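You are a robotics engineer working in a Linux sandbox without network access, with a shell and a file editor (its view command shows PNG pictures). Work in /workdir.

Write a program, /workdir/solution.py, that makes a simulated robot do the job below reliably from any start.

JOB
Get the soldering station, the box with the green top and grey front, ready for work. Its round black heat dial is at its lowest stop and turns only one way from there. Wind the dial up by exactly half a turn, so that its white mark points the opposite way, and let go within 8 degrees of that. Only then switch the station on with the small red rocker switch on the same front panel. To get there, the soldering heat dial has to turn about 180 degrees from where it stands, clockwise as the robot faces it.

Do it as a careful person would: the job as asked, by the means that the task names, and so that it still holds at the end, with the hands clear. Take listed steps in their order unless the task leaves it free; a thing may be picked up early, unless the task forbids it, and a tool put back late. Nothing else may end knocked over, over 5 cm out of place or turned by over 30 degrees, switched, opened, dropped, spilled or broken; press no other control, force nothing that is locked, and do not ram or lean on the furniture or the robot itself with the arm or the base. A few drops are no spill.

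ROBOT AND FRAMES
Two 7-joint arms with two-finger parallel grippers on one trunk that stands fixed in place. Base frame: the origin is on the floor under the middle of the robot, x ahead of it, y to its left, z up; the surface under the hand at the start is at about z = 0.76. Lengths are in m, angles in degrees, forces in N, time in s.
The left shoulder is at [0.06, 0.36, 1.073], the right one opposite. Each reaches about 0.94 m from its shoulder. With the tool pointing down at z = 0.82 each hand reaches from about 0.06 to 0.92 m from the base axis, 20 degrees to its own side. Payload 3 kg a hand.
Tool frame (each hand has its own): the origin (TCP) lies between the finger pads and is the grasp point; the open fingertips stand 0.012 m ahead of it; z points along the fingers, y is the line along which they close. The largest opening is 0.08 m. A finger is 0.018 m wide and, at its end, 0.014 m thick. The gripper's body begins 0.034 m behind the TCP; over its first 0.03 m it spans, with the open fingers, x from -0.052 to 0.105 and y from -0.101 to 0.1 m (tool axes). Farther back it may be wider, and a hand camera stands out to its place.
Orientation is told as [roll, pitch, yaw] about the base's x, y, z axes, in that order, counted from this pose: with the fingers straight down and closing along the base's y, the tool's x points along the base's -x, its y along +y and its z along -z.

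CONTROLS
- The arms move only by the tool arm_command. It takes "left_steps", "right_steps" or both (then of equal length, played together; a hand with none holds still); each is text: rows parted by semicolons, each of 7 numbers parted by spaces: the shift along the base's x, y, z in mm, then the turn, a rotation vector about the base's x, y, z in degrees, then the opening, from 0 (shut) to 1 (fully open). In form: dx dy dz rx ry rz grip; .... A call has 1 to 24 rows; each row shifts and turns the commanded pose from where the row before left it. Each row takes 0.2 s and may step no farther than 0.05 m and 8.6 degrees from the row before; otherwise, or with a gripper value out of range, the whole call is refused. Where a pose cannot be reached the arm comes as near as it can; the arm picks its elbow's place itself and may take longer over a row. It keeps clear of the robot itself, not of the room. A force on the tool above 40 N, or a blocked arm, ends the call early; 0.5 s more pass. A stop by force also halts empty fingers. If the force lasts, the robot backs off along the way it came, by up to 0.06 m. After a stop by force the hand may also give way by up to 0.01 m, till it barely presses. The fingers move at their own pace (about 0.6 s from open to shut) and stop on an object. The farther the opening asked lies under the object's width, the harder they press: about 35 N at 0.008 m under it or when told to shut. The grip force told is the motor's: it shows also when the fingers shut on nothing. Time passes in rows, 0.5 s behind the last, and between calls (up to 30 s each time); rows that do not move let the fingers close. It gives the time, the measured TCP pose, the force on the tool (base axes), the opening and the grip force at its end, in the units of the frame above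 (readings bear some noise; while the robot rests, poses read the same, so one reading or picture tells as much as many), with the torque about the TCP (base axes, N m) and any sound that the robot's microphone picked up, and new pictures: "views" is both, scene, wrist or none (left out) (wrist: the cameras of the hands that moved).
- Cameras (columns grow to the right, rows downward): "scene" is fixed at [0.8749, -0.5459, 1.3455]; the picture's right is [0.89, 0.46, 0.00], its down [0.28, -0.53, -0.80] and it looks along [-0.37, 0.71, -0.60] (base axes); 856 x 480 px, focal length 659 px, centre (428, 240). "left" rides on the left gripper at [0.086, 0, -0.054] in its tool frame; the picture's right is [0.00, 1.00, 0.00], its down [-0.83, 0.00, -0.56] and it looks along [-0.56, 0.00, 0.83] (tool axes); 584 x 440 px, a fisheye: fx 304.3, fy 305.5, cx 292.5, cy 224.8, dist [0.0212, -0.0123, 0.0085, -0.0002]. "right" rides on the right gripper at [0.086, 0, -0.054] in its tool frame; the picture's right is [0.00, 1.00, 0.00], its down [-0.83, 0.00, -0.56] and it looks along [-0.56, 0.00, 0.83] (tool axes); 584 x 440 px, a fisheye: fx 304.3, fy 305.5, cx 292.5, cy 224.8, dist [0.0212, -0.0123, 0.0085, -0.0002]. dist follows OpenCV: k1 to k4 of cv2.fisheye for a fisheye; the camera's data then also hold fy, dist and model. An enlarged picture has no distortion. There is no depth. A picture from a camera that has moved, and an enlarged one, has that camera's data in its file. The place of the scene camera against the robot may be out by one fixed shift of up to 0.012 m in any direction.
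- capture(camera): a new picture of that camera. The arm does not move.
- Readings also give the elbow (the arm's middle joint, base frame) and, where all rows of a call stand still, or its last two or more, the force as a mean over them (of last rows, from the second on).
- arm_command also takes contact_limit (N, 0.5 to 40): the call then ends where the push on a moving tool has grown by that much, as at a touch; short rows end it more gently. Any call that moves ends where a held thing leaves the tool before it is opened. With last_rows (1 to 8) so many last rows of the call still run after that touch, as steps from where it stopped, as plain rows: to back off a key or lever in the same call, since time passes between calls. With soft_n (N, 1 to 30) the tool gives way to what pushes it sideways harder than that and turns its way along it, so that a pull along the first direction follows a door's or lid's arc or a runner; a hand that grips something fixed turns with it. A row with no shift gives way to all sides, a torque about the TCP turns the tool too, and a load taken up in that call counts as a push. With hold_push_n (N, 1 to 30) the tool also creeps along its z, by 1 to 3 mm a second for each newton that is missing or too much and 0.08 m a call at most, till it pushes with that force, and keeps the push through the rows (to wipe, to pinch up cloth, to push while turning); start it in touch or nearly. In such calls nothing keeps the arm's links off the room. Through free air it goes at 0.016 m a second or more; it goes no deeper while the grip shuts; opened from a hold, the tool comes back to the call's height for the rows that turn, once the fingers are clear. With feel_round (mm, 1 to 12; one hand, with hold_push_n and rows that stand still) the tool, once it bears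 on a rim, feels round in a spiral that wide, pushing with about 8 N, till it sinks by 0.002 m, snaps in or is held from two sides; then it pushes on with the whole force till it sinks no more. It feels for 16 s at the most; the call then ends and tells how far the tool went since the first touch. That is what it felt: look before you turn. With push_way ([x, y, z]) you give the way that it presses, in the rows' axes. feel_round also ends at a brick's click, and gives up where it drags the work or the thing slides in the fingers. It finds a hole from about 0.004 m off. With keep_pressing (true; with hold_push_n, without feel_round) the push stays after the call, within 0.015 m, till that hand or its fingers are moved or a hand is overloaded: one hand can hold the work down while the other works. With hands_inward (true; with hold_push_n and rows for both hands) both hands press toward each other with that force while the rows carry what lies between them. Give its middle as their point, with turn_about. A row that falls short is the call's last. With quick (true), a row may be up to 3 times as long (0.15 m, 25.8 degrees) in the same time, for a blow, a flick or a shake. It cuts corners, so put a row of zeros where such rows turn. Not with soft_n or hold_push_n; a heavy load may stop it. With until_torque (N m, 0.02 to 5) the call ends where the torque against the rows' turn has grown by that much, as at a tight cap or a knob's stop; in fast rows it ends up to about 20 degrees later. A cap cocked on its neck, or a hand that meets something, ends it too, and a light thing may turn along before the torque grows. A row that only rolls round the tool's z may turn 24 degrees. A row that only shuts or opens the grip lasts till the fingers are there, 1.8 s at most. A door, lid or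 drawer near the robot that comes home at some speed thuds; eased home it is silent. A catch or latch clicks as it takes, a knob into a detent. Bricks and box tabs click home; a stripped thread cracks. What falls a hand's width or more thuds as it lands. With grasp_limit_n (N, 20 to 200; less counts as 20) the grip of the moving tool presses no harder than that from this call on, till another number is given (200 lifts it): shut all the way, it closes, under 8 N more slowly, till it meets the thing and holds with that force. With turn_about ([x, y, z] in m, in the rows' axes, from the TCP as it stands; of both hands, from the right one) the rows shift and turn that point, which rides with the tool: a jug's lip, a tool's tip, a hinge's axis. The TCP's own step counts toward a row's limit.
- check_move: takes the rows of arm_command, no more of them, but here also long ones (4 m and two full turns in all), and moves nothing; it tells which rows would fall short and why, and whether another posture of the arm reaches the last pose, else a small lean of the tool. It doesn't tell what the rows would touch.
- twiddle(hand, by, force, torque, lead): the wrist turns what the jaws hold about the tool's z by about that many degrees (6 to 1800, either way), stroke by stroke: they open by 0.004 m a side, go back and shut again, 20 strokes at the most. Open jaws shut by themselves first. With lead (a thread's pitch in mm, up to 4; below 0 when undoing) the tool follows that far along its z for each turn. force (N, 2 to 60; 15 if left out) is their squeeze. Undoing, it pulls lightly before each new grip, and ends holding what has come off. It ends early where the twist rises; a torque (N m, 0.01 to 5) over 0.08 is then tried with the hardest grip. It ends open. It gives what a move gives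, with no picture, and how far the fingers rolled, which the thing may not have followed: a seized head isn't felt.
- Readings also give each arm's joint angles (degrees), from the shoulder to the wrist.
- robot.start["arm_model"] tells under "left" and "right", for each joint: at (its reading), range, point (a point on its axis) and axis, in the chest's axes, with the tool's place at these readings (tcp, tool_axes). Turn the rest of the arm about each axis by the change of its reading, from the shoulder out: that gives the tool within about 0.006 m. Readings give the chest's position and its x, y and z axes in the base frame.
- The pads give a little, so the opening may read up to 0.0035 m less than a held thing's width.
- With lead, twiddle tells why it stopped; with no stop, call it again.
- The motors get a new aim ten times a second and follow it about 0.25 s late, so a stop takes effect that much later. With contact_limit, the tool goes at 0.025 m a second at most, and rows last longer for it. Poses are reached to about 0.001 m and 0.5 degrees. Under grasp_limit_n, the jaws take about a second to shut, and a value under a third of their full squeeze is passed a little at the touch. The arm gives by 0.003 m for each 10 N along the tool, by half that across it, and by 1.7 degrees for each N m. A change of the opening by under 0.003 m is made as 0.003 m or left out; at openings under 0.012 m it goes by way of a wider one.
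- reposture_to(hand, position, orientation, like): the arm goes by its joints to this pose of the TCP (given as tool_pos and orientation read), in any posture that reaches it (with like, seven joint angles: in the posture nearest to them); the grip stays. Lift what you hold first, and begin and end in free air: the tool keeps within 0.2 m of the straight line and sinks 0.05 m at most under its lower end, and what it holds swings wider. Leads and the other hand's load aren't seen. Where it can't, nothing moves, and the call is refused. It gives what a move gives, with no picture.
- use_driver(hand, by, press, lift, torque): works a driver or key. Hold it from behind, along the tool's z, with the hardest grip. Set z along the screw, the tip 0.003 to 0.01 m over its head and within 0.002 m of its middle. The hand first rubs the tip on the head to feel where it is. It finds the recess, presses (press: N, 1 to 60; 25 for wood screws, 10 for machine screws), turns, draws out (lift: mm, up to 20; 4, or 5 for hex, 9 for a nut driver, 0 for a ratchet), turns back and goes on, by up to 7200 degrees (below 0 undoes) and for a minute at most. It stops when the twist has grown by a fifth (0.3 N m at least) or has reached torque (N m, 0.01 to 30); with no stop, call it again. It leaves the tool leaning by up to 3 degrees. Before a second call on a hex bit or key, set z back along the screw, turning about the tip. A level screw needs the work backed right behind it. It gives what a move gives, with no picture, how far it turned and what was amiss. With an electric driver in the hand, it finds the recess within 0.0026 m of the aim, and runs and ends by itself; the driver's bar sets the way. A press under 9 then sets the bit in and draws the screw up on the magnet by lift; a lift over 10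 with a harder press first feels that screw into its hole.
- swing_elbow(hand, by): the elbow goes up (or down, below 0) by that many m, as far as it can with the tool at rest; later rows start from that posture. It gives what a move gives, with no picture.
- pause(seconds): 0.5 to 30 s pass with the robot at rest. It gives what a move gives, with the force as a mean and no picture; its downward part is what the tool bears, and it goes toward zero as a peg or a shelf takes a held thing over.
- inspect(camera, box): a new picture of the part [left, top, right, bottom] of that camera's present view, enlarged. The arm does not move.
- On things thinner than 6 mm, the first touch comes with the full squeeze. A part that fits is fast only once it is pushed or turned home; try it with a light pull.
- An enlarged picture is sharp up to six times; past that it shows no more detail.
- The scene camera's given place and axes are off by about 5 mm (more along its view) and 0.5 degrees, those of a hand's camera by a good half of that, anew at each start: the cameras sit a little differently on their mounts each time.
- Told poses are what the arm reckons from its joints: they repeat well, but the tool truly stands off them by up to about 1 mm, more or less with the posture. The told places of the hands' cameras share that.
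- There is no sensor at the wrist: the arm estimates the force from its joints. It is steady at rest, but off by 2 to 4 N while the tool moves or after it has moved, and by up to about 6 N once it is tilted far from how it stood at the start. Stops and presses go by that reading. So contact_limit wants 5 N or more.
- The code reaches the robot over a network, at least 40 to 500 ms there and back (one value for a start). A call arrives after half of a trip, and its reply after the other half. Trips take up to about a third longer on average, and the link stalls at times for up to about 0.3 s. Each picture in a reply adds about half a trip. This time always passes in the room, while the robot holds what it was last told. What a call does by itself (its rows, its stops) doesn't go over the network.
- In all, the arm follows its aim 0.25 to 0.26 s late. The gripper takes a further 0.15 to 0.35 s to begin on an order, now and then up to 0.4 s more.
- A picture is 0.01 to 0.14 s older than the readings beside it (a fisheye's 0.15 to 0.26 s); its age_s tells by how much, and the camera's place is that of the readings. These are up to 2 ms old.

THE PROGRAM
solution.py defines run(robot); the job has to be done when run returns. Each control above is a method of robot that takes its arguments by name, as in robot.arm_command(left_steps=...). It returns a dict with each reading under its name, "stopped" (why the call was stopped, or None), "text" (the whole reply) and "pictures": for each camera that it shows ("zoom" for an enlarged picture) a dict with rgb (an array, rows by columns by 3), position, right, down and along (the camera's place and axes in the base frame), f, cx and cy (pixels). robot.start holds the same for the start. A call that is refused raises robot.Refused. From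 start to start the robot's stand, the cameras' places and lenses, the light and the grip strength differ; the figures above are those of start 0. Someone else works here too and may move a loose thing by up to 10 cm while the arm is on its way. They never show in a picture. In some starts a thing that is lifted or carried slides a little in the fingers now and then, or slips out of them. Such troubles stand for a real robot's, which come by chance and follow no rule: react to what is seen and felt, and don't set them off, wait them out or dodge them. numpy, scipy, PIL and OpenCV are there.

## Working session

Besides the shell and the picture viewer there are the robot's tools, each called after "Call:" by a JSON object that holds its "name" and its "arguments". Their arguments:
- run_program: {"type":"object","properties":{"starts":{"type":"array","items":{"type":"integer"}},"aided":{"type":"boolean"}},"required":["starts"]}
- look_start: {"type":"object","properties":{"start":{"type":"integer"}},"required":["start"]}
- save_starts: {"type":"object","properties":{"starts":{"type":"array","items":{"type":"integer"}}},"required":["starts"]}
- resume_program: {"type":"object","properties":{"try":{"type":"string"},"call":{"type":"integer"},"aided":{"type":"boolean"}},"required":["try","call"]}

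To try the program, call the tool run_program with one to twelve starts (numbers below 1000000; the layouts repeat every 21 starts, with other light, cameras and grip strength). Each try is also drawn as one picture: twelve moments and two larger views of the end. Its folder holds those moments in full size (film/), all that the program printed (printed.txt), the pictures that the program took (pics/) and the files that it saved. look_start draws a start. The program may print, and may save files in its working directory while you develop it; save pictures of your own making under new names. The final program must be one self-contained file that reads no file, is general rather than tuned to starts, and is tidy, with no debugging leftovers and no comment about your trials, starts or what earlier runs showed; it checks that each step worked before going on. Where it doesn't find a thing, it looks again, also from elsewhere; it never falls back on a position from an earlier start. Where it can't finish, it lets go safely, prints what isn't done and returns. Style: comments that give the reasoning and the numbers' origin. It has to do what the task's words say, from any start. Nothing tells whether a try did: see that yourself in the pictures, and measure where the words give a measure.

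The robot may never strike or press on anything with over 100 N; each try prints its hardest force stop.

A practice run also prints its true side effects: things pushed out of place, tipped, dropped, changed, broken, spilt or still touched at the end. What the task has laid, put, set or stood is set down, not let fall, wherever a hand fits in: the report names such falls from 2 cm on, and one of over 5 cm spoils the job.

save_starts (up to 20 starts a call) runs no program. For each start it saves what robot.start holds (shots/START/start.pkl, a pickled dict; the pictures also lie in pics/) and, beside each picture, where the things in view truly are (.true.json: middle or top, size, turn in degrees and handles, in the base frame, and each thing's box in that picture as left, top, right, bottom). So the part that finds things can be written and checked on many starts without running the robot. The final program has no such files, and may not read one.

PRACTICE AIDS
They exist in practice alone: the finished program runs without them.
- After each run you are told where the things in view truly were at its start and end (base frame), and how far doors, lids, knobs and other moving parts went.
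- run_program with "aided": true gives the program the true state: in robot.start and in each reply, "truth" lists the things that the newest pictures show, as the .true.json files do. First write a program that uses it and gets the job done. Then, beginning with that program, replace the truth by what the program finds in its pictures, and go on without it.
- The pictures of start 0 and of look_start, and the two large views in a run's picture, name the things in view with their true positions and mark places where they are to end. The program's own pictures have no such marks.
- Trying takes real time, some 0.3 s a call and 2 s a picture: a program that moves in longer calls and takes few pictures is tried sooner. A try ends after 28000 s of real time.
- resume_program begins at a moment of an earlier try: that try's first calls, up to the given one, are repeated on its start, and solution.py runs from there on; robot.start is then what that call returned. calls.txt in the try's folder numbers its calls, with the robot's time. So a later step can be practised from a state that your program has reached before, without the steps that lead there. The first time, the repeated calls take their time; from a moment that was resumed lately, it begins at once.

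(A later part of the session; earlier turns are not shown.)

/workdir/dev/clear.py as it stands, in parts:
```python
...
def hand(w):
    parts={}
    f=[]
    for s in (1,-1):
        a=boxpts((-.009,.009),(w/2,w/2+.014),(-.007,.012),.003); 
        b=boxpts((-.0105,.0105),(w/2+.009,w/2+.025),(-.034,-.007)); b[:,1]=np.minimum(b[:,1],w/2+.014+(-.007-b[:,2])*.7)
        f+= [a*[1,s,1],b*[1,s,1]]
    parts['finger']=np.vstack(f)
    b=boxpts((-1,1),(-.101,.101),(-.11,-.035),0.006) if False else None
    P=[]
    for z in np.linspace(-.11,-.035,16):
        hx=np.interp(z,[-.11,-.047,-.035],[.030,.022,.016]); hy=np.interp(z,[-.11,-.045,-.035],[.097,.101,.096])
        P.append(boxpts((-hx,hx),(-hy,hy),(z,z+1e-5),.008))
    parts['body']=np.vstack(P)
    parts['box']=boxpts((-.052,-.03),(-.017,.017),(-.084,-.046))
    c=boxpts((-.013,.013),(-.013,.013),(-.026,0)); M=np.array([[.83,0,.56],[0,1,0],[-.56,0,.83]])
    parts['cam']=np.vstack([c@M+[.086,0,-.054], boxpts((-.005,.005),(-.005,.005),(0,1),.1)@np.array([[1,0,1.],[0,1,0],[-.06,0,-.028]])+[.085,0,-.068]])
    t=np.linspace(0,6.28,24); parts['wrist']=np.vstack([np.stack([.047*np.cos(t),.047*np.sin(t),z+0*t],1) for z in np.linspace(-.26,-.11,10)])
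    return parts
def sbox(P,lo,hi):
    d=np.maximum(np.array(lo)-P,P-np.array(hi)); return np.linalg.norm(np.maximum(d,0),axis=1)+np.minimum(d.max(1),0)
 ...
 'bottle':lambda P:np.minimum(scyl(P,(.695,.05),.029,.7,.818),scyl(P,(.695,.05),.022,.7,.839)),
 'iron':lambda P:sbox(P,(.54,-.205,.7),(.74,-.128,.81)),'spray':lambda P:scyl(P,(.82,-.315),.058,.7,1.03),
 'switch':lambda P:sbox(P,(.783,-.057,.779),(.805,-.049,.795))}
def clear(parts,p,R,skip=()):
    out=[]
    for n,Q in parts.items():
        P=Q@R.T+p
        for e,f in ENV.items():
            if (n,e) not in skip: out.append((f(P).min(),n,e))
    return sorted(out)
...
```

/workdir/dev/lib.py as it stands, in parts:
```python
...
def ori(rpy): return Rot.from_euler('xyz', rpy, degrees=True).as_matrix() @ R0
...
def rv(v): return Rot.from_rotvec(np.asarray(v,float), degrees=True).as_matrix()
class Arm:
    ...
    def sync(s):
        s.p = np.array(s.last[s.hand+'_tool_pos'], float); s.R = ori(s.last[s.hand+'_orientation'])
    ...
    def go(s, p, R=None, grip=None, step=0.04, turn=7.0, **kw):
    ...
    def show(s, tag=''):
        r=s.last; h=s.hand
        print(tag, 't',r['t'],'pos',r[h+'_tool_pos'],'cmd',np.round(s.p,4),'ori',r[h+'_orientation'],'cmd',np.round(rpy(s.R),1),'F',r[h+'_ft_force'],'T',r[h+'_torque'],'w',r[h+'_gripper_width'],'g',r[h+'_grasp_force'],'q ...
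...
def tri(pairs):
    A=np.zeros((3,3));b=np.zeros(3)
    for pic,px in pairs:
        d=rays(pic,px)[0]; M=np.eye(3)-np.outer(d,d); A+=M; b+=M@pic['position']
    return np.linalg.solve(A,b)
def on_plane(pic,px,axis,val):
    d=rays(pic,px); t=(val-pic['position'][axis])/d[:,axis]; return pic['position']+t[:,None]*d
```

```bash
cd /workdir; python3 -c "
import pickle,json,numpy as np
base=None; seen={}
for s in range(41):
    T={}
    for c in ['scene','left','right']:
        for t in json.load(open(f'shots/{s}/pics/000_{c}.true.json'))['things']: T.setdefault((t['name']),t)
    a=T.get('soldering heat dial')
    d=pickle.load(open(f'shots/{s}/start.pkl','rb'))
    print(s,a and a['pivot'],a and a['now'],d['right_tool_pos'],d['left_tool_pos'])
    if a:
        for n,t in T.items():
            seen.setdefault(n,set()).add(tuple(np.round(np.array(t['centre'])-a['pivot']+[.805,.008,.793],2).tolist())+(tuple(t.get('size',[])),t.get('yaw')))
for n,v in seen.items(): print(n,v)
"
```

```text
0 [0.805, 0.008, 0.793] 0.0 [0.6139, -0.3032, 0.9841] [0.6219, 0.2695, 0.9754]
1 [0.805, 0.058, 0.793] 0.0 [0.5813, -0.1766, 0.9515] [0.5584, 0.26, 1.0293]
2 [0.855, 0.008, 0.793] 0.0 [0.4714, -0.247, 1.021] [0.5134, 0.2269, 0.9766]
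3 [0.805, 0.008, 0.793] 0.0 [0.4743, -0.2599, 0.9558] [0.5763, 0.2349, 1.0158]
4 [0.805, 0.058, 0.793] 0.0 [0.5039, -0.2389, 0.9863] [0.5628, 0.2618, 0.9936]
5 [0.855, 0.008, 0.793] 0.0 [0.4929, -0.198, 0.9877] [0.5728, 0.2196, 1.0193]
6 [0.805, 0.008, 0.793] 0.0 [0.4757, -0.276, 0.9716] [0.5912, 0.2356, 1.0192]
7 [0.805, 0.058, 0.793] 0.0 [0.5913, -0.1638, 0.9762] [0.5177, 0.2306, 0.9654]
8 [0.805, -0.042, 0.793] 0.0 [0.6118, -0.3201, 0.9825] [0.582, 0.1743, 1.0002]
9 [0.805, 0.008, 0.793] 0.0 [0.6033, -0.2206, 0.9858] [0.6579, 0.2162, 0.9574]
10 [0.805, 0.058, 0.793] 0.0 [0.5238, -0.1789, 0.9539] [0.5126, 0.2474, 0.9856]
11 [0.855, 0.008, 0.793] 0.0 [0.5363, -0.2914, 0.9467] [0.4814, 0.2434, 1.0129]
12 [0.805, 0.008, 0.793] 0.0 [0.6022, -0.3202, 1.0239] [0.5352, 0.2094, 0.9696]
13 [0.805, 0.058, 0.793] 0.0 [0.5878, -0.2442, 1.0242] [0.5215, 0.2684, 1.0024]
14 [0.805, -0.042, 0.793] 0.0 [0.489, -0.2192, 0.9452] [0.5501, 0.2108, 1.0425]
15 [0.805, 0.058, 0.793] 0.0 [0.4863, -0.2098, 1.0497] [0.5896, 0.2698, 0.982]
16 [0.905, -0.042, 0.793] 0.0 [0.5696, -0.2919, 0.9728] [0.5716, 0.2048, 0.9696]
17 [0.855, 0.008, 0.793] 0.0 [0.6088, -0.2093, 1.0426] [0.6329, 0.2966, 0.9824]
18 [0.855, 0.008, 0.793] 0.0 [0.5409, -0.2964, 0.9559] [0.488, 0.1856, 0.9464]
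19 [0.855, 0.008, 0.793] 0.0 [0.5906, -0.2397, 0.9789] [0.6534, 0.1951, 1.0147]
20 [0.855, 0.008, 0.793] 0.0 [0.5304, -0.2806, 1.0364] [0.5551, 0.2197, 0.9912]
21 [0.805, 0.008, 0.793] 0.0 [0.6292, -0.2223, 0.9707] [0.6167, 0.247, 0.9403]
22 [0.805, 0.058, 0.793] 0.0 [0.5782, -0.2399, 0.9579] [0.5336, 0.2931, 0.9762]
23 [0.855, 0.008, 0.793] 0.0 [0.5802, -0.2141, 1.0393] [0.5683, 0.1676, 1.0021]
24 [0.805, 0.008, 0.793] 0.0 [0.6462, -0.2661, 0.9718] [0.5249, 0.2223, 1.008]
25 [0.805, 0.058, 0.793] 0.0 [0.6025, -0.1688, 1.0437] [0.5599, 0.316, 0.9585]
26 [0.855, 0.008, 0.793] 0.0 [0.5531, -0.213, 0.9468] [0.6189, 0.214, 0.9927]
27 [0.805, 0.008, 0.793] 0.0 [0.5347, -0.2945, 0.971] [0.5532, 0.2129, 0.9588]
28 [0.805, 0.058, 0.793] 0.0 [0.5628, -0.1741, 0.9465] [0.587, 0.2945, 1.0376]
29 [0.805, -0.042, 0.793] 0.0 [0.563, -0.307, 1.0072] [0.6438, 0.2216, 0.9612]
30 [0.805, 0.008, 0.793] 0.0 [0.4781, -0.1969, 0.9458] [0.6022, 0.2276, 0.9834]
31 [0.805, 0.058, 0.793] 0.0 [0.5635, -0.1923, 0.9567] [0.5634, 0.2692, 1.0227]
32 [0.855, 0.008, 0.793] 0.0 [0.4979, -0.2815, 0.9881] [0.6093, 0.2702, 1.0293]
33 [0.805, 0.008, 0.793] 0.0 [0.6007, -0.3139, 0.9626] [0.4953, 0.2157, 0.9812]
34 [0.805, 0.058, 0.793] 0.0 [0.6113, -0.2147, 0.9911] [0.5573, 0.2343, 1.0343]
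35 [0.805, -0.042, 0.793] 0.0 [0.5289, -0.3599, 0.9693] [0.5109, 0.1353, 1.0266]
36 [0.805, 0.058, 0.793] 0.0 [0.4945, -0.1501, 1.0472] [0.6099, 0.2176, 0.985]
37 [0.905, -0.042, 0.793] 0.0 [0.4559, -0.2945, 1.0415] [0.5799, 0.2071, 1.014]
38 [0.855, 0.008, 0.793] 0.0 [0.6124, -0.3264, 0.9463] [0.6443, 0.1841, 0.95]
39 [0.855, 0.008, 0.793] 0.0 [0.5684, -0.231, 1.0244] [0.6083, 0.2273, 0.9732]
40 [0.855, 0.008, 0.793] 0.0 [0.6217, -0.303, 1.0174] [0.4917, 0.2182, 1.0329]
soldering heat dial {(0.79, 0.01, 0.79, (), None)}
soldering station switch {(0.8, -0.05, 0.79, (), None)}
white charging case lid {(0.77, 0.22, 0.86, (), None)}
cleaning cloth {(0.67, 0.3, 0.77, (), None)}
earbud charging case {(0.8, 0.22, 0.86, (0.06, 0.026, 0.032), 104.0)}
cell tester {(0.62, 0.17, 0.79, (0.09, 0.07, 0.052), -90.0)}
solder reel {(0.67, -0.28, 0.77, (0.048, 0.048, 0.028), -90.0)}
spray bottle trigger {(0.83, -0.28, 0.98, (), None)}
metal spudger {(0.57, 0.31, 0.76, (0.121, 0.012, 0.004), -102.0), (0.57, 0.32, 0.76, (0.121, 0.012, 0.004), -102.0)}
precision screwdriver {(0.55, 0.32, 0.76, (0.114, 0.009, 0.008), 76.0)}
cell test button {(0.58, 0.14, 0.78, (), None)}
white earbud {(0.63, 0.39, 0.77, (0.034, 0.022, 0.018), 162.0)}
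cleaning brush {(0.51, 0.33, 0.77, (0.112, 0.017, 0.015), -88.0)}
finished repairs tray {(0.59, -0.41, 0.77, (0.17, 0.12, 0.028), -90.0)}
spray bottle {(0.82, -0.32, 0.9, (0.111, 0.058, 0.27), -110.0)}
silicone ear tip {(0.53, 0.09, 0.76, (0.012, 0.01, 0.012), -98.0), (0.63, 0.4, 0.76, (0.012, 0.01, 0.012), 162.0)}
soldering iron {(0.63, -0.15, 0.79, (0.201, 0.032, 0.028), 180.0), (0.63, -0.15, 0.79, (0.201, 0.032, 0.028), -180.0)}
soldering iron stand {(0.64, -0.17, 0.78, (0.175, 0.092, 0.042), -180.0), (0.64, -0.17, 0.78, (0.175, 0.092, 0.042), 180.0)}
length of solder wire {(0.67, -0.05, 0.76, (0.085, 0.013, 0.001), -80.0)}
charging circuit board {(0.55, -0.0, 0.76, (0.055, 0.028, 0.004), -104.0), (0.55, -0.01, 0.76, (0.055, 0.028, 0.004), -104.0), (0.61, -0.02, 0.76, (0.055, 0.028, 0.004), -82.0)}
alcohol dispenser {(0.7, 0.05, 0.8, (0.058, 0.058, 0.079), -90.0)}
pliers handle {(0.62, 0.46, 0.76, (), None)}
red phone side button {(0.85, 0.34, 0.86, (), None)}
earbud stem cover {(0.63, 0.38, 0.76, (0.031, 0.008, 0.002), 162.0)}
nipper pliers {(0.66, 0.46, 0.77, (0.13, 0.056, 0.007), -101.0)}
cotton wad {(0.73, 0.5, 0.85, (), None)}
mobile phone {(0.84, 0.38, 0.86, (0.077, 0.011, 0.16), -99.0)}
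```

```bash
cd /workdir; cat > /tmp/v.py <<'EOF'
import sys; sys.path.insert(0,'/workdir/dev')
from lib import *
from PIL import Image
np.set_printoptions(precision=4,suppress=True)
P=pickle.load(open('runs/005_start0/e2.pkl','rb'))
Q=pickle.load(open('runs/003_start0/e1.pkl','rb'))
A,B,C,D,E=[P[i][0] for i in range(3,8)]
print('iron end',tri([(A,(89,152)),(B,(784-584,155)),(C,(1327-1168,136)),(D,(145,647-440)),(E,(690-584,661-440))]))
print('post',tri([(A,(68,121)),(B,(760-584,113)),(C,(1304-1168,93)),(D,(135,614-440)),(E,(697-584,629-440))]))
print('post',tri([(B,(793-584,110)),(C,(1335-1168,90)),(D,(174,624-440)),(E,(752-584,649-440))]))
print('collar',tri([(Q[0],(176,155)),(D,(218,475-440))]))
print('cable',on_plane(C,[(1332-1168,160),(1350-1168,230),(1340-1168,275),(1300-1168,300)],2,0.765))
EOF
python3 /tmp/v.py
cd dev; python3 - <<'EOF'
s=open('clear.py').read()
s=s.replace("[.030,.022,.016]","[.027,.0195,.015]")
s=s.replace("'iron':lambda P:sbox(P,(.54,-.205,.7),(.74,-.128,.81))","'iron':lambda P:np.minimum.reduce([sbox(P,(.554,-.212,.7),(.73,-.12,.767)),sbox(P,(.53,-.166,.7),(.65,-.134,.812)),sbox(P,(.65,-.163,.7),(.712,-.137,.802)),sbox(P,(.71,-.156,.7),(.74,-.144,.794)),sbox(P,(.74,-.156,.7),(.8,-.135,.785))])")
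open('clear.py','w').write(s)
EOF
cat > clear3.py <<'EOF'
from clear import *
H=hand(0.022)
PV=np.array([.805,-.053,.791])
def ball(a): a=np.radians(a); return PV+0.019*np.array([-np.cos(a),0,np.sin(a)])
for flip in (0,180):
  for pitch in (15,20,25,30,35):
    for yaw in (-20,-10,0,10):
        line=''
        for phi in range(-10,21,5):
            R=rv([0,0,yaw])@rv([phi,0,0])@ori([0,-pitch,0])
            off=R@[-0.003,0,0.006]; R=R@rv([0,0,flip])
            c=min(clear(H,ball(a)-off,R,skip=[('finger','station'),('finger','switch')])[0] for a in (-24,0,24))
            line+=' %3d%s%s'%(c[0]*1000,c[1][:3:2],c[2][:2])
        print(flip,pitch,'%3d'%yaw,line)
print('far face of left finger')
for w in (0.08,0.06,0.04):
  H=hand(w)
  for pitch in (25,30,35,40):
    for yaw in (-10,0,10):
        line=''
        for phi in range(-20,11,5):
            R=rv([0,0,yaw])@rv([phi,0,0])@ori([0,-pitch,0])
            off=R@[-0.012,w/2+0.006,0.005]
            c=min(clear(H,ball(a)-off,R,skip=[('finger','station'),('finger','switch')])[0] for a in (-24,0,24))
            line+=' %3d%s%s'%(c[0]*1000,c[1][:3:2],c[2][:2])
        print(w,pitch,'%3d'%yaw,line)
EOF
python3 clear3.py
```

```text
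iron end [ 0.7429 -0.1511  0.7977]
post [ 0.7085 -0.1628  0.803 ]
post [ 0.7093 -0.1392  0.8023]
collar [ 0.6224 -0.15    0.7974]
cable [[ 0.771  -0.1647  0.765 ]
 [ 0.8418 -0.1588  0.765 ]
 [ 0.8979 -0.1821  0.765 ]
 [ 0.9406 -0.2474  0.765 ]]
0 15 -20  -13bdst -12bdst -13bdst -12bdst  -9bdst  -5bxst  -5bxst
0 15 -10  -10bxst  -8bxst  -6bxst  -6bxst  -6bxst  -6bxst  -6bxst
0 15   0   -9bxst  -7bxst  -5bxst  -7bxst  -7bxst  -8bxst  -7bxst
0 15  10   -8bxst  -6bxst  -6bxst  -8bxst  -8bxst  -9bxst  -9bxst
0 20 -20   -9bdst  -9bdst  -9bdst  -9bdst  -8bdst  -2bxst  -3bdir
0 20 -10   -7bxst  -5bxst  -3bxst  -3bxst  -4bxst  -4bxst  -4bdir
0 20   0   -6bxst  -4bxst  -3bxst  -4bxst  -4bxst  -5bxst  -5bxst
0 20  10   -5bxst  -3bxst  -3bxst  -5bxst  -6bxst  -7bxst  -7bxst
0 25 -20   -6bdst  -6bdst  -6bdst  -5bdst  -6bdst  -2bdir  -3bdir
0 25 -10   -4bxst  -2bxst  -1bxst   0bxst  -1bxst  -4bdir  -4bdir
0 25   0   -2bxst  -1bxst   0bxst  -1bxst  -2bxst  -2bxst  -4bdir
0 25  10   -6bdbo  -1bdbo  -1bxst  -2bxst  -3bxst  -4bxst  -5bxst
0 30 -20   -3bxst  -3bdst  -3bdst  -3bdst  -3bdst  -1bdir  -3bdir
0 30 -10   -1bxst   0bxst   1bxst   3bxst   0bdir  -4bdir  -5bdir
0 30   0   -1bdbo   1bxst   2bxst   1bxst   0bxst   0bdir  -6bdir
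0 30  10   -9bdbo  -4bdbo   0bdbo   0bxst  -1bxst  -2bxst  -6bdir
0 35 -20    0bdst   0bdst   0bdst  -1bdst   0bdst  -1bdir  -4bdir
0 35 -10    2bxst   3bxst   5bxst   4bdir  -1bdir  -4bdir  -6bdir
0 35   0   -7bdbo  -3bdbo   0bdbo   6bdbo   1bdir  -4bdir  -8bdir
0 35  10  -11bdbo  -7bdbo  -2bdbo   2bdbo   2bxst  -2bdir  -7bdir
180 15 -20  -13bdst -12bdst -13bdst -12bdst  -9bdst  -4bdst  -3bdir
180 15 -10    0bdst   0bdst   0bdst   0bdst   0bdst   1bdir  -1bdir
180 15   0    5cmst   7cmst   8cmst   7cmst   5cmst   3cmst   0bdir
180 15  10    4bdbo   7cmst   8cmst   7cmst   5cmst   2cmst   0cmst
180 20 -20   -9bdst  -9bdst  -9bdst  -9bdst  -8bdst  -2bdst  -3bdir
180 20 -10    3bdst   3bdst   3bdst   3bdst   4bdir  -1bdir  -4bdir
180 20   0    9fnta  11fnta  13fnta  11fnta   9fnta   4bdir  -1bdir
180 20  10   -1bdbo   3bdbo   9bdbo  11fnta   9fnta   5bdir  -1bdir
180 25 -20   -6bdst  -6bdst  -6bdst  -5bdst  -6bdst  -2bdir  -3bdir
180 25 -10    7bdst   7bdst   7bdst   7bdst   1bdir  -4bdir  -4bdir
180 25   0    5bdbo  10bdbo  12fnta  10fnta   8fnta   1bdir  -4bdir
180 25  10   -6bdbo  -1bdbo   4bdbo  10fnta   8fnta   2bdir  -4bdir
180 30 -20   -2bdst  -3bdst  -3bdst  -3bdst  -3bdst  -1bdir  -3bdir
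180 30 -10    7fnta   9fnta  11bdst   7bdir   0bdir  -4bdir  -5bdir
180 30   0   -1bdbo   1bdbo   7bdbo   9fnta   6bdir   0bdir  -6bdir
180 30  10   -9bdbo  -4bdbo   0bdbo   6bdbo   7bdir   1bdir  -6bdir
180 35 -20    0bdst   0bdst   0bdst  -1bdst   0bdst  -1bdir  -4bdir
180 35 -10    2bdbo   7bdbo  11fnta   4bdir  -1bdir  -4bdir  -6bdir
180 35   0   -7bdbo  -3bdbo   0bdbo   6bdbo   1bdir  -4bdir  -8bdir
180 35  10  -11bdbo  -7bdbo  -2bdbo   2bdbo   4bdir  -2bdir  -7bdir
far face of left finger
0.08 25 -10    4bxst   5bxst  -1fnir  -8fnir -10fnir -10fnir -10fnir
0.08 25   0    3bxst   3bxst  -1fnir  -8fnir  -9fnir -10fnir -10fnir
0.08 25  10    3bxst   1bxst  -1fnir  -9fnir -10fnir -10fnir -10fnir
0.08 30 -10    1bdbo   4fnir  -2fnir  -9fnir -10fnir -10fnir -10fnir
0.08 30   0    4fnta   4fnir  -3fnir -10fnir  -9fnir -10fnir -10fnir
0.08 30  10    4cmir   3cmir  -3fnir  -9fnir -10fnir -10fnir -10fnir
0.08 35 -10   -4bdbo   0bdbo  -3fnir  -9fnir -10fnir -10fnir -11fnta
0.08 35   0    3fnta   3fnir  -4fnir -10fnir  -9fnir -10fnir -11fnta
0.08 35  10    0cmir   0cmir  -4fnir  -9fnir -10fnir -10fnir -11fnta
0.08 40 -10   -5bdbo  -1bdbo  -4fnir -10fnir -10fnir -12cmta -16cmta
0.08 40   0    2fnta   2fnir  -5fnir -10fnir  -9fnir -12cmta -16cmta
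0.08 40  10   -2cmir  -2cmir  -5fnir  -9fnir -11cmir -12cmir -16cmta
0.06 25 -10    2bxst   3bxst   3fnir   2fnir   3fnir   1fnta  -5fnta
0.06 25   0    0bdbo   2bxst   0fnir   0fnir   2fnir  -1fnir  -5fnta
0.06 25  10    2bxst   1bxst   0fnir  -1bxst  -1bxst  -4fnir  -7fnir
0.06 30 -10   -1bdbo   1bdbo   3fnir   2fnir   3fnir   0fnta  -6fnta
0.06 30   0   -2bdbo   3fnir   0fnir   0fnir   0fnir  -3fnir  -6fnta
0.06 30  10    4fnta   2fnir   0fnir   0fnir  -1fnir  -4fnir  -8fnir
0.06 35 -10   -9bdbo  -5bdbo   0bdbo   2fnir   2fnir  -2bdir  -8fnta
0.06 35   0   -2bdbo   1fnir   0fnir   0fnir   0fnir  -3fnir  -8fnta
0.06 35  10    3fnta   1fnir   0fnir   0fnir  -2cmir  -5fnir -10fnir
0.06 40 -10  -13bdbo -10bdbo  -4bdbo  -4cmta  -7cmta -11cmta -15cmta
0.06 40   0   -2bdbo   0cmta  -2cmta  -4cmta  -7cmta -11cmta -15cmta
0.06 40  10    1cmir  -1cmir  -5cmir  -5cmir  -7cmta -11cmta -15cmta
0.04 25 -10    0bxst   1bxst   2bxst   3bxst   4bxst   2fnta  -3bdir
0.04 25   0   -5bdbo   0bdbo   2bxst   2bxst   2bxst   2bxst  -2fnta
0.04 25  10    0bdbo   1bxst   0bxst  -1bxst  -1bxst  -1bxst  -2fnta
0.04 30 -10   -2bdbo   0bdbo   3bdbo   6fnta   6fnta   1bdir  -4bdir
0.04 30   0   -8bdbo  -4bdbo   0bdbo   6fnta   6fnta   1fnta  -3fnta
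0.04 30  10    0bdbo   3bdbo   4bxst   3bxst   3bxst   1fnta  -3fnta
0.04 35 -10   -9bdbo  -7bdbo  -3bdbo   0bdbo   3cmta  -2bdir  -5bdir
0.04 35   0   -9bdbo  -5bdbo   0bdbo   4cmta   3cmta   0cmta  -4fnta
0.04 35  10    0bdbo   4fnta   4fnta   4cmta   3cmta   0cmta  -4fnta
0.04 40 -10  -15bdbo -13bdbo  -9bdbo  -6bdbo  -7cmta -10cmta -13cmta
0.04 40   0  -10bdbo  -6bdbo  -4cmta  -5cmta  -7cmta -10cmta -13cmta
0.04 40  10    0cmta  -2cmta  -4cmta  -5cmta  -7cmta -10cmta -13cmta
```

```bash
cd /workdir && cat >> dev/lib.py <<'EOF'
def truth(r,name):
    for t in r.get('truth') or []:
        if isinstance(t,dict) and t.get('name')==name: return t
EOF
cat > dev/e3.py <<'EOF'
def run(robot):
    a = Arm(robot,'right'); pics=[]
    print(str(robot.start['truth'])[:300])
    PV=np.array(truth(robot.start,'soldering heat dial')['pivot']); D=PV-[0.014,0,0]
    def snap(tag):
        r=robot.capture(camera='right'); pics.append((r['pictures']['right'],a.last['right_tool_pos'],a.last['right_orientation']))
        d=truth(r,'soldering heat dial'); a.show('%s dial %s %s'%(tag,d and d['now'],d and d['pivot']))
    R=ori([0,-30,0]); z=R[:,2]
    ax=np.array([.005,.012,.012]); C=D+ax**2*-z/np.linalg.norm(ax*z)
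    T=lambda y,h: C-R@[0,y,0.012+h]
    a.go([0.65,D[1]-0.05,0.97],R); a.go(T(0.047,0.07)); snap('hover'); a.go(T(0.043,0.008),step=0.015); snap('near')
    a.go(T(0.043,-0.006),step=0.001,contact_limit=5); print(a.last['text']); snap('touch')
    h=-(a.p-T(0.043,0))@z; print('h',h)
    a.go(T(0.043,h+0.005)); a.sync(); snap('up')
    for press in (0.001,0.002,0.003,0.004):
        a.go(T(0.043,h+0.003)); a.go(T(0.043,h-press),step=0.002); snap('press %s'%press)
        a.go(T(0.051,h-press),step=0.002); snap('rolled')
        a.go(T(0.051,h+0.004),step=0.002); snap('lift')
    a.go(T(0.047,0.07)); snap('hover')
    pickle.dump(pics,open('e3.pkl','wb'))
EOF
cat dev/lib.py dev/e3.py > solution.py
```

```text
(no output)
```

Call:
{"name": "run_program", "arguments": {"starts": [0], "aided": true}}

```text
start 0: the program ran to its end; ended at 36 s after 39 calls; force stops 0; side effects: none; picture: runs/007_start0/film.png
truly, at the start (base frame, m): soldering heat dial middle [0.794, 0.008, 0.793], turned to 0.0 degrees (shut 0.0, open 270.0); soldering station switch middle [0.795, -0.053, 0.786], turned to -24.0 degrees (shut -24.0, open 24.0); white charging case lid middle [0.774, 0.216, 0.863], turned to -0.0 degrees (shut 0.0, open 105.0); cleaning cloth middle [0.669, 0.304, 0.772], its own corners [[0.633, 0.37, 0.763], [0.628, 0.364, 0.769], [0.611, 0.359, 0.772], [0.633, 0.37, 0.78]], 28% lying open; earbud charging case middle [0.797, 0.222, 0.863], turned 104.0 degrees; cell tester middle [0.615, 0.17, 0.786], turned -90.0 degrees; solder reel middle [0.67, -0.28, 0.774], turned -90.0 degrees; spray bottle trigger middle [0.833, -0.281, 0.985], turned to -0.0 degrees (shut 0.0, open 20.0); metal spudger middle [0.572, 0.315, 0.762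], turned -102.0 degrees; precision screwdriver middle [0.546, 0.319, 0.764], turned 76.0 degrees; cell test button middle [0.58, 0.141, 0.784], slid to -0.0 (shut 0.0, open 0.002); white earbud middle [0.632, 0.386, 0.767], turned 162.0 degrees; cleaning brush middle [0.51, 0.331, 0.767], turned -88.0 degrees; finished repairs tray middle [0.59, -0.41, 0.774], turned -90.0 degrees; spray bottle middle [0.82, -0.315, 0.895], turned -110.0 degrees; silicone ear tip middle [0.626, 0.401, 0.765], turned 162.0 degrees
truly, at the end (base frame, m): soldering heat dial middle [0.794, 0.008, 0.793], turned to 146.4 degrees (shut 0.0, open 270.0); soldering station switch middle [0.795, -0.053, 0.786], turned to -24.0 degrees (shut -24.0, open 24.0); alcohol dispenser middle [0.695, 0.05, 0.799], turned -90.0 degrees; soldering station middle [0.87, -0.02, 0.805], turned -90.0 degrees; length of solder wire middle [0.671, -0.051, 0.76], turned -80.0 degrees; soldering iron middle [0.634, -0.15, 0.794], turned -180.0 degrees; charging circuit board middle [0.61, -0.015, 0.762], turned -82.0 degrees; white charging case lid middle [0.774, 0.216, 0.863], turned to -0.0 degrees (shut 0.0, open 105.0); soldering iron stand middle [0.642, -0.166, 0.781], turned -180.0 degrees; cleaning cloth middle [0.669, 0.304, 0.772], its own corners [[0.633, 0.37, 0.763], [0.628, 0.364, 0.769], [0.611, 0.359, 0.772], [0.633, 0.37, 0.78]], 28% lying open; earbud charging case middle [0.797, 0.222, 0.863], turned 104.0 degrees; cell tester middle [0.615, 0.17, 0.786], turned -90.0 degrees; metal spudger middle [0.572, 0.315, 0.762], turned -102.0 degrees; precision screwdriver middle [0.546, 0.319, 0.764], turned 76.0 degrees; cell test button middle [0.58, 0.141, 0.784], slid to -0.0 (shut 0.0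, open 0.002); white earbud middle [0.632, 0.386, 0.767], turned 162.0 degrees
truly, parts that move: soldering heat dial turns from 0 (shut) to 270 (open) degrees: 0 at the start, 0 to 146.4 on the way, 146.4 at the end; soldering station switch turns from -24 (shut) to 24 (open) degrees: -24 at the start, -24 to -24 on the way, -24 at the end; white charging case lid turns from 0 (shut) to 105 (open) degrees: -0 at the start, -0 to -0 on the way, -0 at the end; spray bottle trigger turns from 0 (shut) to 20 (open) degrees: -0 at the start, -0 to -0 on the way, -0 at the end; cell test button slides from 0 (shut) to 2 (open) mm: -0 at the start, -0 to -0 on the way, -0 at the end
93] t 19.0 pos [0.7849, -0.0343, 0.8147] cmd [ 0.7853 -0.035   0.8126] ori [0.3, -30.1, 0.2] cmd [  0.1 -30.1   0.1] F [-1.9, -1.2, 1.3] T [0.33, -0.15, 0.19] w 0.08 g 0.1 q [25.3, 54.6, -2.2, 82.0, -32.9, 18.3, 53.3]
rolled dial 64.2 [0.805, 0.008, 0.793] t 20.7 pos [0.7848, -0.0412, 0.8139] cmd [ 0.7853 -0.043   0.8126] ori [0.5, -30.1, 0.1] cmd [  0.1 -30.1   0.1] F [-3.9, 0.0, 0.0] T [0.31, -0.22, 0.21] w 0.08 g 0.0 q [24.8, 54.2, -2.3, 82.9, -33.0, 17.5, 53.1]
lift dial 69.5 [0.805, 0.008, 0.793] t 22.4 pos [0.7825, -0.0428, 0.8178] cmd [ 0.7823 -0.043   0.8177] ori [0.1, -30.1, 0.1] cmd [  0.1 -30.1   0.1] F [0.0, -2.5, -1.8] T [0.33, -0.15, 0.19] w 0.08 g 0.0 q [25.2, 53.2, -2.7, 84.0, -33.2, 17.7, 53.5]
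press 0.003 dial 68.6 [0.805, 0.008, 0.793] t 25.0 pos [0.785, -0.0341, 0.8143] cmd [ 0.7858 -0.035   0.8117] ori [0.4, -30.1, 0.3] cmd [  0.1 -30.1   0.1] F [-4.4, -2.6, 2.6] T [0.28, -0.08, 0.29] w 0.0798 g 0.1 q [25.3, 54.7, -2.1, 81.9, -32.7, 18.2, 53.0]
rolled dial 101.3 [0.805, 0.008, 0.793] t 26.7 pos [0.7853, -0.0406, 0.8138] cmd [ 0.7858 -0.043   0.8117] ori [0.6, -30.2, 0.1] cmd [  0.1 -30.1   0.1] F [-1.7, 0.6, 0.6] T [0.28, -0.07, 0.31] w 0.08 g 0.1 q [24.8, 54.3, -2.3, 82.8, -32.8, 17.4, 52.9]
lift dial 109.1 [0.805, 0.008, 0.793] t 28.4 pos [0.7822, -0.0427, 0.8181] cmd [ 0.7823 -0.043   0.8177] ori [0.1, -30.1, 0.1] cmd [  0.1 -30.1   0.1] F [1.0, -1.7, -2.2] T [0.27, -0.06, 0.17] w 0.08 g 0.0 q [25.3, 53.2, -2.8, 84.1, -33.0, 17.6, 53.4]
press 0.004 dial 106.8 [0.805, 0.008, 0.793] t 30.9 pos [0.7848, -0.0338, 0.8145] cmd [ 0.7863 -0.035   0.8108] ori [0.5, -30.1, 0.3] cmd [  0.1 -30.1   0.1] F [-5.7, -2.5, 3.7] T [0.26, 0.08, 0.35] w 0.0798 g 0.1 q [25.3, 54.7, -2.2, 81.9, -32.5, 18.1, 52.8]
rolled dial 137.2 [0.805, 0.008, 0.793] t 32.5 pos [0.7853, -0.04, 0.8138] cmd [ 0.7863 -0.043   0.8108] ori [0.7, -30.2, 0.2] cmd [  0.1 -30.1   0.1] F [-3.7, 0.9, 2.5] T [0.19, -0.09, 0.22] w 0.08 g 0.2 q [24.8, 54.4, -2.2, 82.7, -32.5, 17.3, 52.6]
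lift dial 146.4 [0.805, 0.008, 0.793] t 34.4 pos [0.7826, -0.0429, 0.8184] cmd [ 0.7823 -0.043   0.8177] ori [0.1, -30.1, 0.1] cmd [  0.1 -30.1   0.1] F [1.6, -1.7, -0.5] T [0.22, 0.08, 0.14] w 0.08 g 0.2 q [25.3, 53.2, -2.9, 84.0, -32.8, 17.6, 53.2]
hover dial 146.4 [0.805, 0.008, 0.793] t 35.9 pos [0.7487, -0.0389, 0.8764] cmd [ 0.7488 -0.039   0.8757] ori [0.1, -30.2, 0.1] cmd [  0.1 -30.1   0.1] F [0.2, -2.7, -0.4] T [0.33, -0.03, 0.18] w 0.08 g 0.0 q [27.4, 41.9, -3.4, 94.9, -33.4, 18.5, 54.8]
```

```bash
cd /workdir; head -40 runs/007_start0/printed.txt | cut -c1-260; cat > /tmp/v.py <<'EOF'
import sys; sys.path.insert(0,'/workdir/dev')
from lib import *
from PIL import Image
P=pickle.load(open('runs/007_start0/e3.pkl','rb'))
W=Image.new('RGB',(584*3,440*2))
for i,k in enumerate([0,1,2,5,13,16]):
    W.paste(Image.fromarray(P[k][0]['rgb']),((i%3)*584,(i//3)*440))
W.save('/tmp/b.png')
EOF
python3 /tmp/v.py
```

```text
[{'name': 'soldering heat dial', 'centre': [0.794, 0.008, 0.793], 'handles': [[0.791, 0.008, 0.793]], 'moves': 'turns', 'axis': [1.0, 0.0, 0.0], 'pivot': [0.805, 0.008, 0.793], 'now': 0.0, 'shut_open': [0.0, 270.0]}, {'name': 'soldering station switch', 'centr
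hover dial 0.0 [0.805, 0.008, 0.793] t 4.2 pos [0.7495, -0.0399, 0.8758] cmd [ 0.7488 -0.039   0.8757] ori [0.0, -29.9, 0.1] cmd [  0. -30.   0.] F [-0.6, -1.6, -1.5] T [0.18, -0.13, 0.19] w 0.08 g 0.1 q [26.1, 42.1, -2.0, 94.5, -34.6, 19.1, 55.2]
near dial 0.0 [0.805, 0.008, 0.793] t 6.8 pos [0.7796, -0.0349, 0.8217] cmd [ 0.7798 -0.035   0.822 ] ori [0.1, -30.1, 0.1] cmd [  0. -30.   0.] F [-0.3, -2.5, -0.9] T [0.31, -0.26, 0.23] w 0.08 g 0.1 q [25.6, 52.9, -2.4, 83.8, -33.5, 18.5, 54.2]
STOP stopped in row 13 (right hand): the force on the tool changed by as much as was asked; the commanded pose now lies on the row's line, as far along as the tool got
t: 10.2
left_tool_pos: [0.6218, 0.2694, 0.9754]
left_orientation: [0.0, 0.0, 0.0]
left_ft_force: [1.1, 1.4, -0.6]
left_torque: [-0.32, 0.25, -0.06]
left_gripper_width: 0.08
left_grasp_force: 0.1
left_joint angles: [4.6, 10.0, 4.6, 120.7, -1.0, 49.4, 9.8]
left_elbow: [0.195, 0.3422, 1.3699]
right_tool_pos: [0.785, -0.0346, 0.8147]
right_orientation: [0.1, -30.1, 0.1]
right_ft_force: [0.2, -1.5, -1.7]
right_torque: [0.2, -0.08, 0.17]
right_gripper_width: 0.08
right_grasp_force: 0.0
right_joint angles: [25.3, 54.6, -2.1, 81.9, -33.1, 18.6, 53.6]
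right_elbow: [0.3372, -0.2318, 1.189]
right joints allow a turn about the tool's z of: [110.0, -280.0]
chest position: [-0.0001, 0.0001, 1.073]
chest axes: [[1.0, 0.0, 0.0], [0.0, 1.0, 0.0], [0.0, 0.0, 1.0]]
stopped in row 13 (right hand): the force on the tool changed by as much as was asked; the commanded pose now lies on the row's line, as far along as the tool got
touch dial 0.1 [0.805, 0.008, 0.793] t 10.2 pos [0.785, -0.0346, 0.8147] cmd [ 0.785  -0.0346  0.8147] ori [0.1, -30.1, 0.1] cmd [  0.1 -30.1   0.1] F [0.2, -1.5, -1.7] T [0.2, -0.08, 0.17] w 0.08 g 0.0 q [25.3, 54.6, -2.1, 81.9, -33.1, 18.6, 53.6]
h -0.0008960279010938126
up dial 0.1 [0.805, 0.008, 0.793] t 11.3 pos [0.7815, -0.0356, 0.8179] cmd [ 0.7815 -0.0356  0.8179] ori [0.1, -30.1, 0.1] cmd [  0.1 -30.1   0.1] F [2.0, -1.5, -1.5] T [0.16, 0.14, 0.06] w 0.08 g 0.0 q [25.6, 53.6, -2.5, 83.2, -33.4, 18.3, 54.1]
press 0.001 dial 0.0 [0.805, 0.008, 0.793] t 13.6 pos [0.7848, -0.0343, 0.8149] cmd [ 0.7848 -0.035   0.8134] ori [0.2, -30.1, 0.2] cmd [  0.1 -30.1   0.1] F [-0.9, -2.5, 1.3] T [0.21, 0.01, 0.26] w 0.0799 g 0.1 q [25.3, 54.6, -2.2, 81.9, -33.1, 18.5, 53.5]
rolled dial 31.4 [0.805, 0.008, 0.793] t 15.2 pos [0.7848, -0.0429, 0.8143] cmd [ 0.7848 -0.043   0.8134] ori [0.2, -30.1, 0.1] cmd [  0.1 -30.1   0.1] F [-1.2, -0.4, 0.4] T [0.17, 0.08, 0.1] w 0.08 g 0.1 q [24.7, 54.0, -2.3, 83.1, -33.2, 17.7, 53.2]
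lift dial 31.5 [0.805, 0.008, 0.793] t 16.7 pos [0.783, -0.0428, 0.818] cmd [ 0.7823 -0.043   0.8177] ori [0.1, -30.1, 0.1] cmd [  0.1 -30.1   0.1] F [-0.3, -2.3, -1.6] T [0.29, -0.15, 0.11] w 0.08 g 0.1 q [25.0, 53.3, -2.5, 83.8, -33.3, 17.8, 53.5]
press 0.002 dial 31.4 [0.805, 0.008, 0.793] t 19.0 pos [0.7849, -0.0343, 0.8147] cmd [ 0.7853 -0.035   0.8126] ori [0.3, -30.1, 0.2] cmd [  0.1 -30.1   0.1] F [-1.9, -1.2, 1.3] T [0.33, -0.15, 0.19] w 0.08 g 0.1 q [25.3, 54.6, -2.2, 82.0, -32.9, 18.3, 53.3]
rolled dial 64.2 [0.805, 0.008, 0.793] t 20.7 pos [0.7848, -0.0412, 0.8139] cmd [ 0.7853 -0.043   0.8126] ori [0.5, -30.1, 0.1] cmd [  0.1 -30.1   0.1] F [-3.9, 0.0, 0.0] T [0.31, -0.22, 0.21] w 0.08 g 0.0 q [24.8, 54.2, -2.3, 82.9, -33.0, 17.5, 53.1]
lift dial 69.5 [0.805, 0.008, 0.793] t 22.4 pos [0.7825, -0.0428, 0.8178] cmd [ 0.7823 -0.043   0.8177] ori [0.1, -30.1, 0.1] cmd [  0.1 -30.1   0.1] F [0.0, -2.5, -1.8] T [0.33, -0.15, 0.19] w 0.08 g 0.0 q [25.2, 53.2, -2.7, 84.0, -33.2, 17.7, 53.5]
press 0.003 dial 68.6 [0.805, 0.008, 0.793] t 25.0 pos [0.785, -0.0341, 0.8143] cmd [ 0.7858 -0.035   0.8117] ori [0.4, -30.1, 0.3] cmd [  0.1 -30.1   0.1] F [-4.4, -2.6, 2.6] T [0.28, -0.08, 0.29] w 0.0798 g 0.1 q [25.3, 54.7, -2.1, 81.9, -32.7, 18.2, 53.0]
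rolled dial 101.3 [0.805, 0.008, 0.793] t 26.7 pos [0.7853, -0.0406, 0.8138] cmd [ 0.7858 -0.043   0.8117] ori [0.6, -30.2, 0.1] cmd [  0.1 -30.1   0.1] F [-1.7, 0.6, 0.6] T [0.28, -0.07, 0.31] w 0.08 g 0.1 q [24.8, 54.3, -2.3, 82.8, -32.8, 17.4, 52.9]
lift dial 109.1 [0.805, 0.008, 0.793] t 28.4 pos [0.7822, -0.0427, 0.8181] cmd [ 0.7823 -0.043   0.8177] ori [0.1, -30.1, 0.1] cmd [  0.1 -30.1   0.1] F [1.0, -1.7, -2.2] T [0.27, -0.06, 0.17] w 0.08 g 0.0 q [25.3, 53.2, -2.8, 84.1, -33.0, 17.6, 53.4]
press 0.004 dial 106.8 [0.805, 0.008, 0.793] t 30.9 pos [0.7848, -0.0338, 0.8145] cmd [ 0.7863 -0.035   0.8108] ori [0.5, -30.1, 0.3] cmd [  0.1 -30.1   0.1] F [-5.7, -2.5, 3.7] T [0.26, 0.08, 0.35] w 0.0798 g 0.1 q [25.3, 54.7, -2.2, 81.9, -32.5, 18.1, 52.8]
rolled dial 137.2 [0.805, 0.008, 0.793] t 32.5 pos [0.7853, -0.04, 0.8138] cmd [ 0.7863 -0.043   0.8108] ori [0.7, -30.2, 0.2] cmd [  0.1 -30.1   0.1] F [-3.7, 0.9, 2.5] T [0.19, -0.09, 0.22] w 0.08 g 0.2 q [24.8, 54.4, -2.2, 82.7, -32.5, 17.3, 52.6]
lift dial 146.4 [0.805, 0.008, 0.793] t 34.4 pos [0.7826, -0.0429, 0.8184] cmd [ 0.7823 -0.043   0.8177] ori [0.1, -30.1, 0.1] cmd [  0.1 -30.1   0.1] F [1.6, -1.7, -0.5] T [0.22, 0.08, 0.14] w 0.08 g 0.2 q [25.3, 53.2, -2.9, 84.0, -32.8, 17.6, 53.2]
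```

View /tmp/b.png

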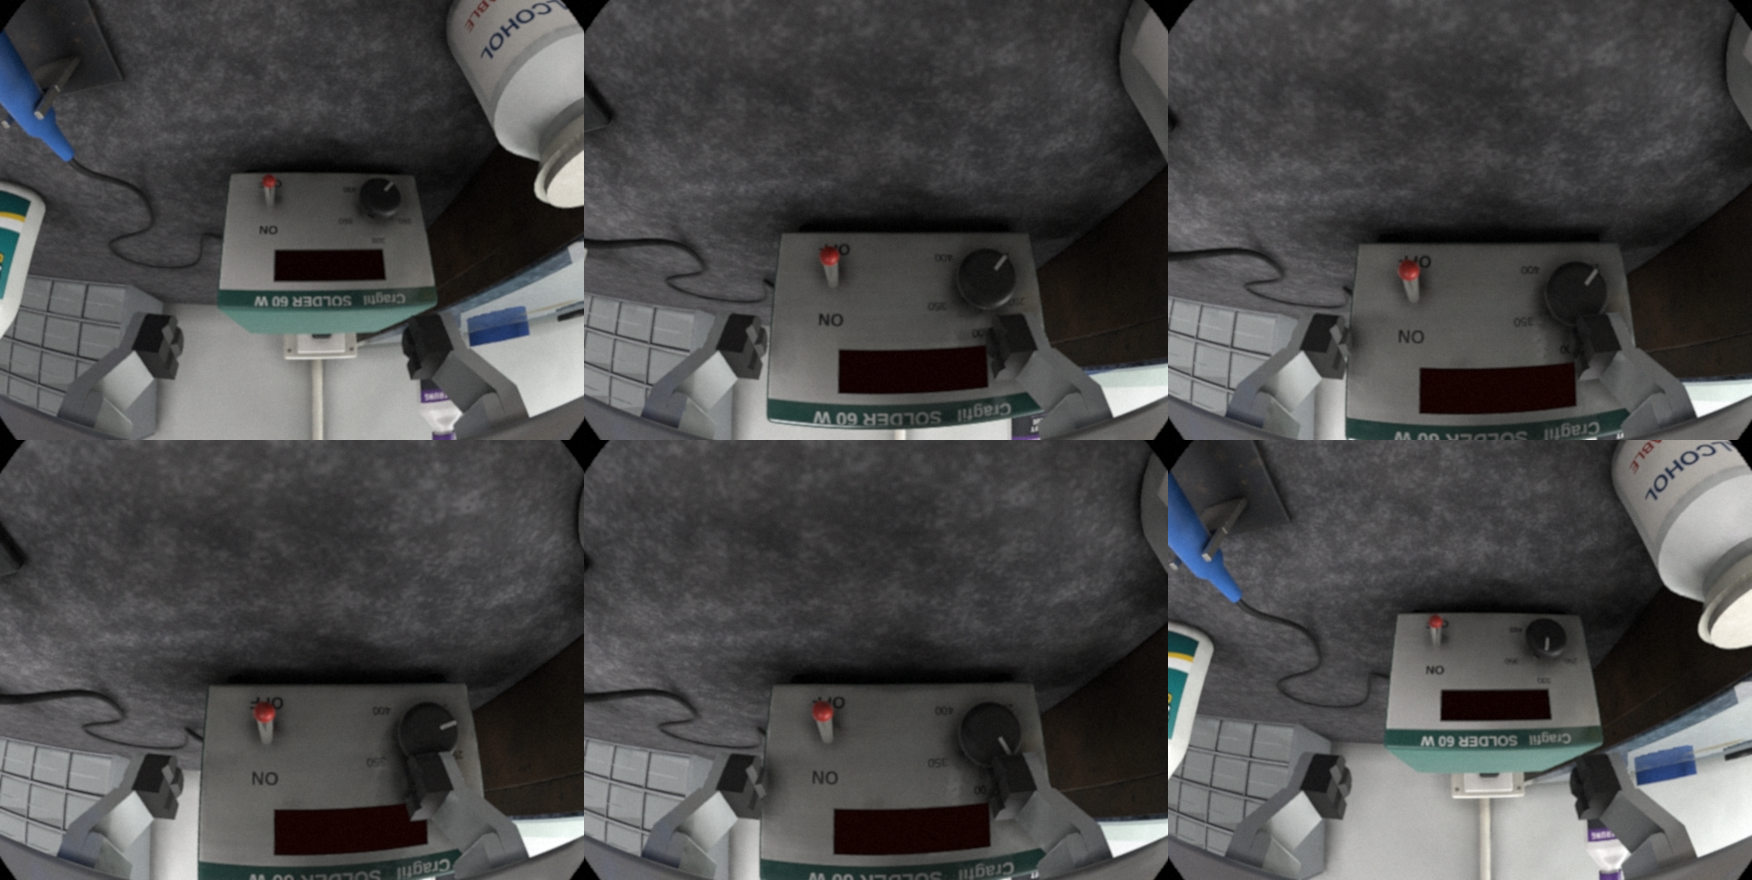

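```bash
cd /workdir && cat > dev/e4.py <<'EOF'
def run(robot):
    a = Arm(robot,'right'); pics=[]
    S=np.array(truth(robot.start,'soldering station switch')['pivot'])
    def ball(t): t=np.radians(t); return S+0.019*np.array([-np.cos(t),0,np.sin(t)])
    def snap(tag,cam='right',box=None):
        r=robot.capture(camera=cam) if box is None else robot.inspect(camera=cam,box=box)
        pics.append((r['pictures'][cam if box is None else 'zoom'],a.last['right_tool_pos'],a.last['right_orientation'],a.last['right_gripper_width']))
        d=truth(r,'soldering station switch'); a.show('%s sw %s'%(tag,d and d['now']))
    R=ori([0,-30,0]); z=R[:,2]
    a.go([S[0]-0.15,S[1],0.97],R); a.go(S+[-0.055,0.014,0.085]); snap('hover'); snap('z',box=[200,150,460,350])
    a.go(a.p,grip=0.3); a.go(a.p); snap('half',box=[200,270,390,440])
    a.go(a.p,grip=0.0); a.go(a.p); snap('shut',box=[200,270,390,440])
    a.go(S+[-0.09,0,0.16],ori([2,-24,0]),grip=0.3)
    R=a.R; off=R@[-0.002,0,0.005]; z=R[:,2]
    a.go(a.p,R@rv([0,0,-90]),turn=20); a.go(a.p,R@rv([0,0,-180]),turn=20); snap('flipped')
    a.go(ball(-24)-off-0.06*z); snap('above')
    a.go(ball(-24)-off,step=0.005,contact_limit=8); snap('at'); snap('scene','scene',[520,330,680,450])
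    a.go(a.p,grip=0,grasp_limit_n=20); snap('pinch','scene',[520,330,680,450])
    for t in (-16,-8,0,8,16,24):
        a.go(ball(t)-off,step=0.001); snap('t %d'%t,'scene',[520,330,680,450]); print(a.last['text'].split('\n')[-1])
    a.go(a.p,grip=0.3); snap('open','scene',[520,330,680,450])
    a.go(a.p-0.07*z,step=0.015); a.go(S+[-0.09,0,0.16])
    a.go(a.p,R@rv([0,0,-90]),turn=20); a.go(a.p,R,turn=20,grip=1)
    a.go(S+[-0.055,0.014,0.085],ori([0,-30,0])); snap('hover'); snap('z',box=[200,150,460,350])
    pickle.dump(pics,open('e4.pkl','wb'))
EOF
cat dev/lib.py dev/e4.py > solution.py
```

```text
(no output)
```

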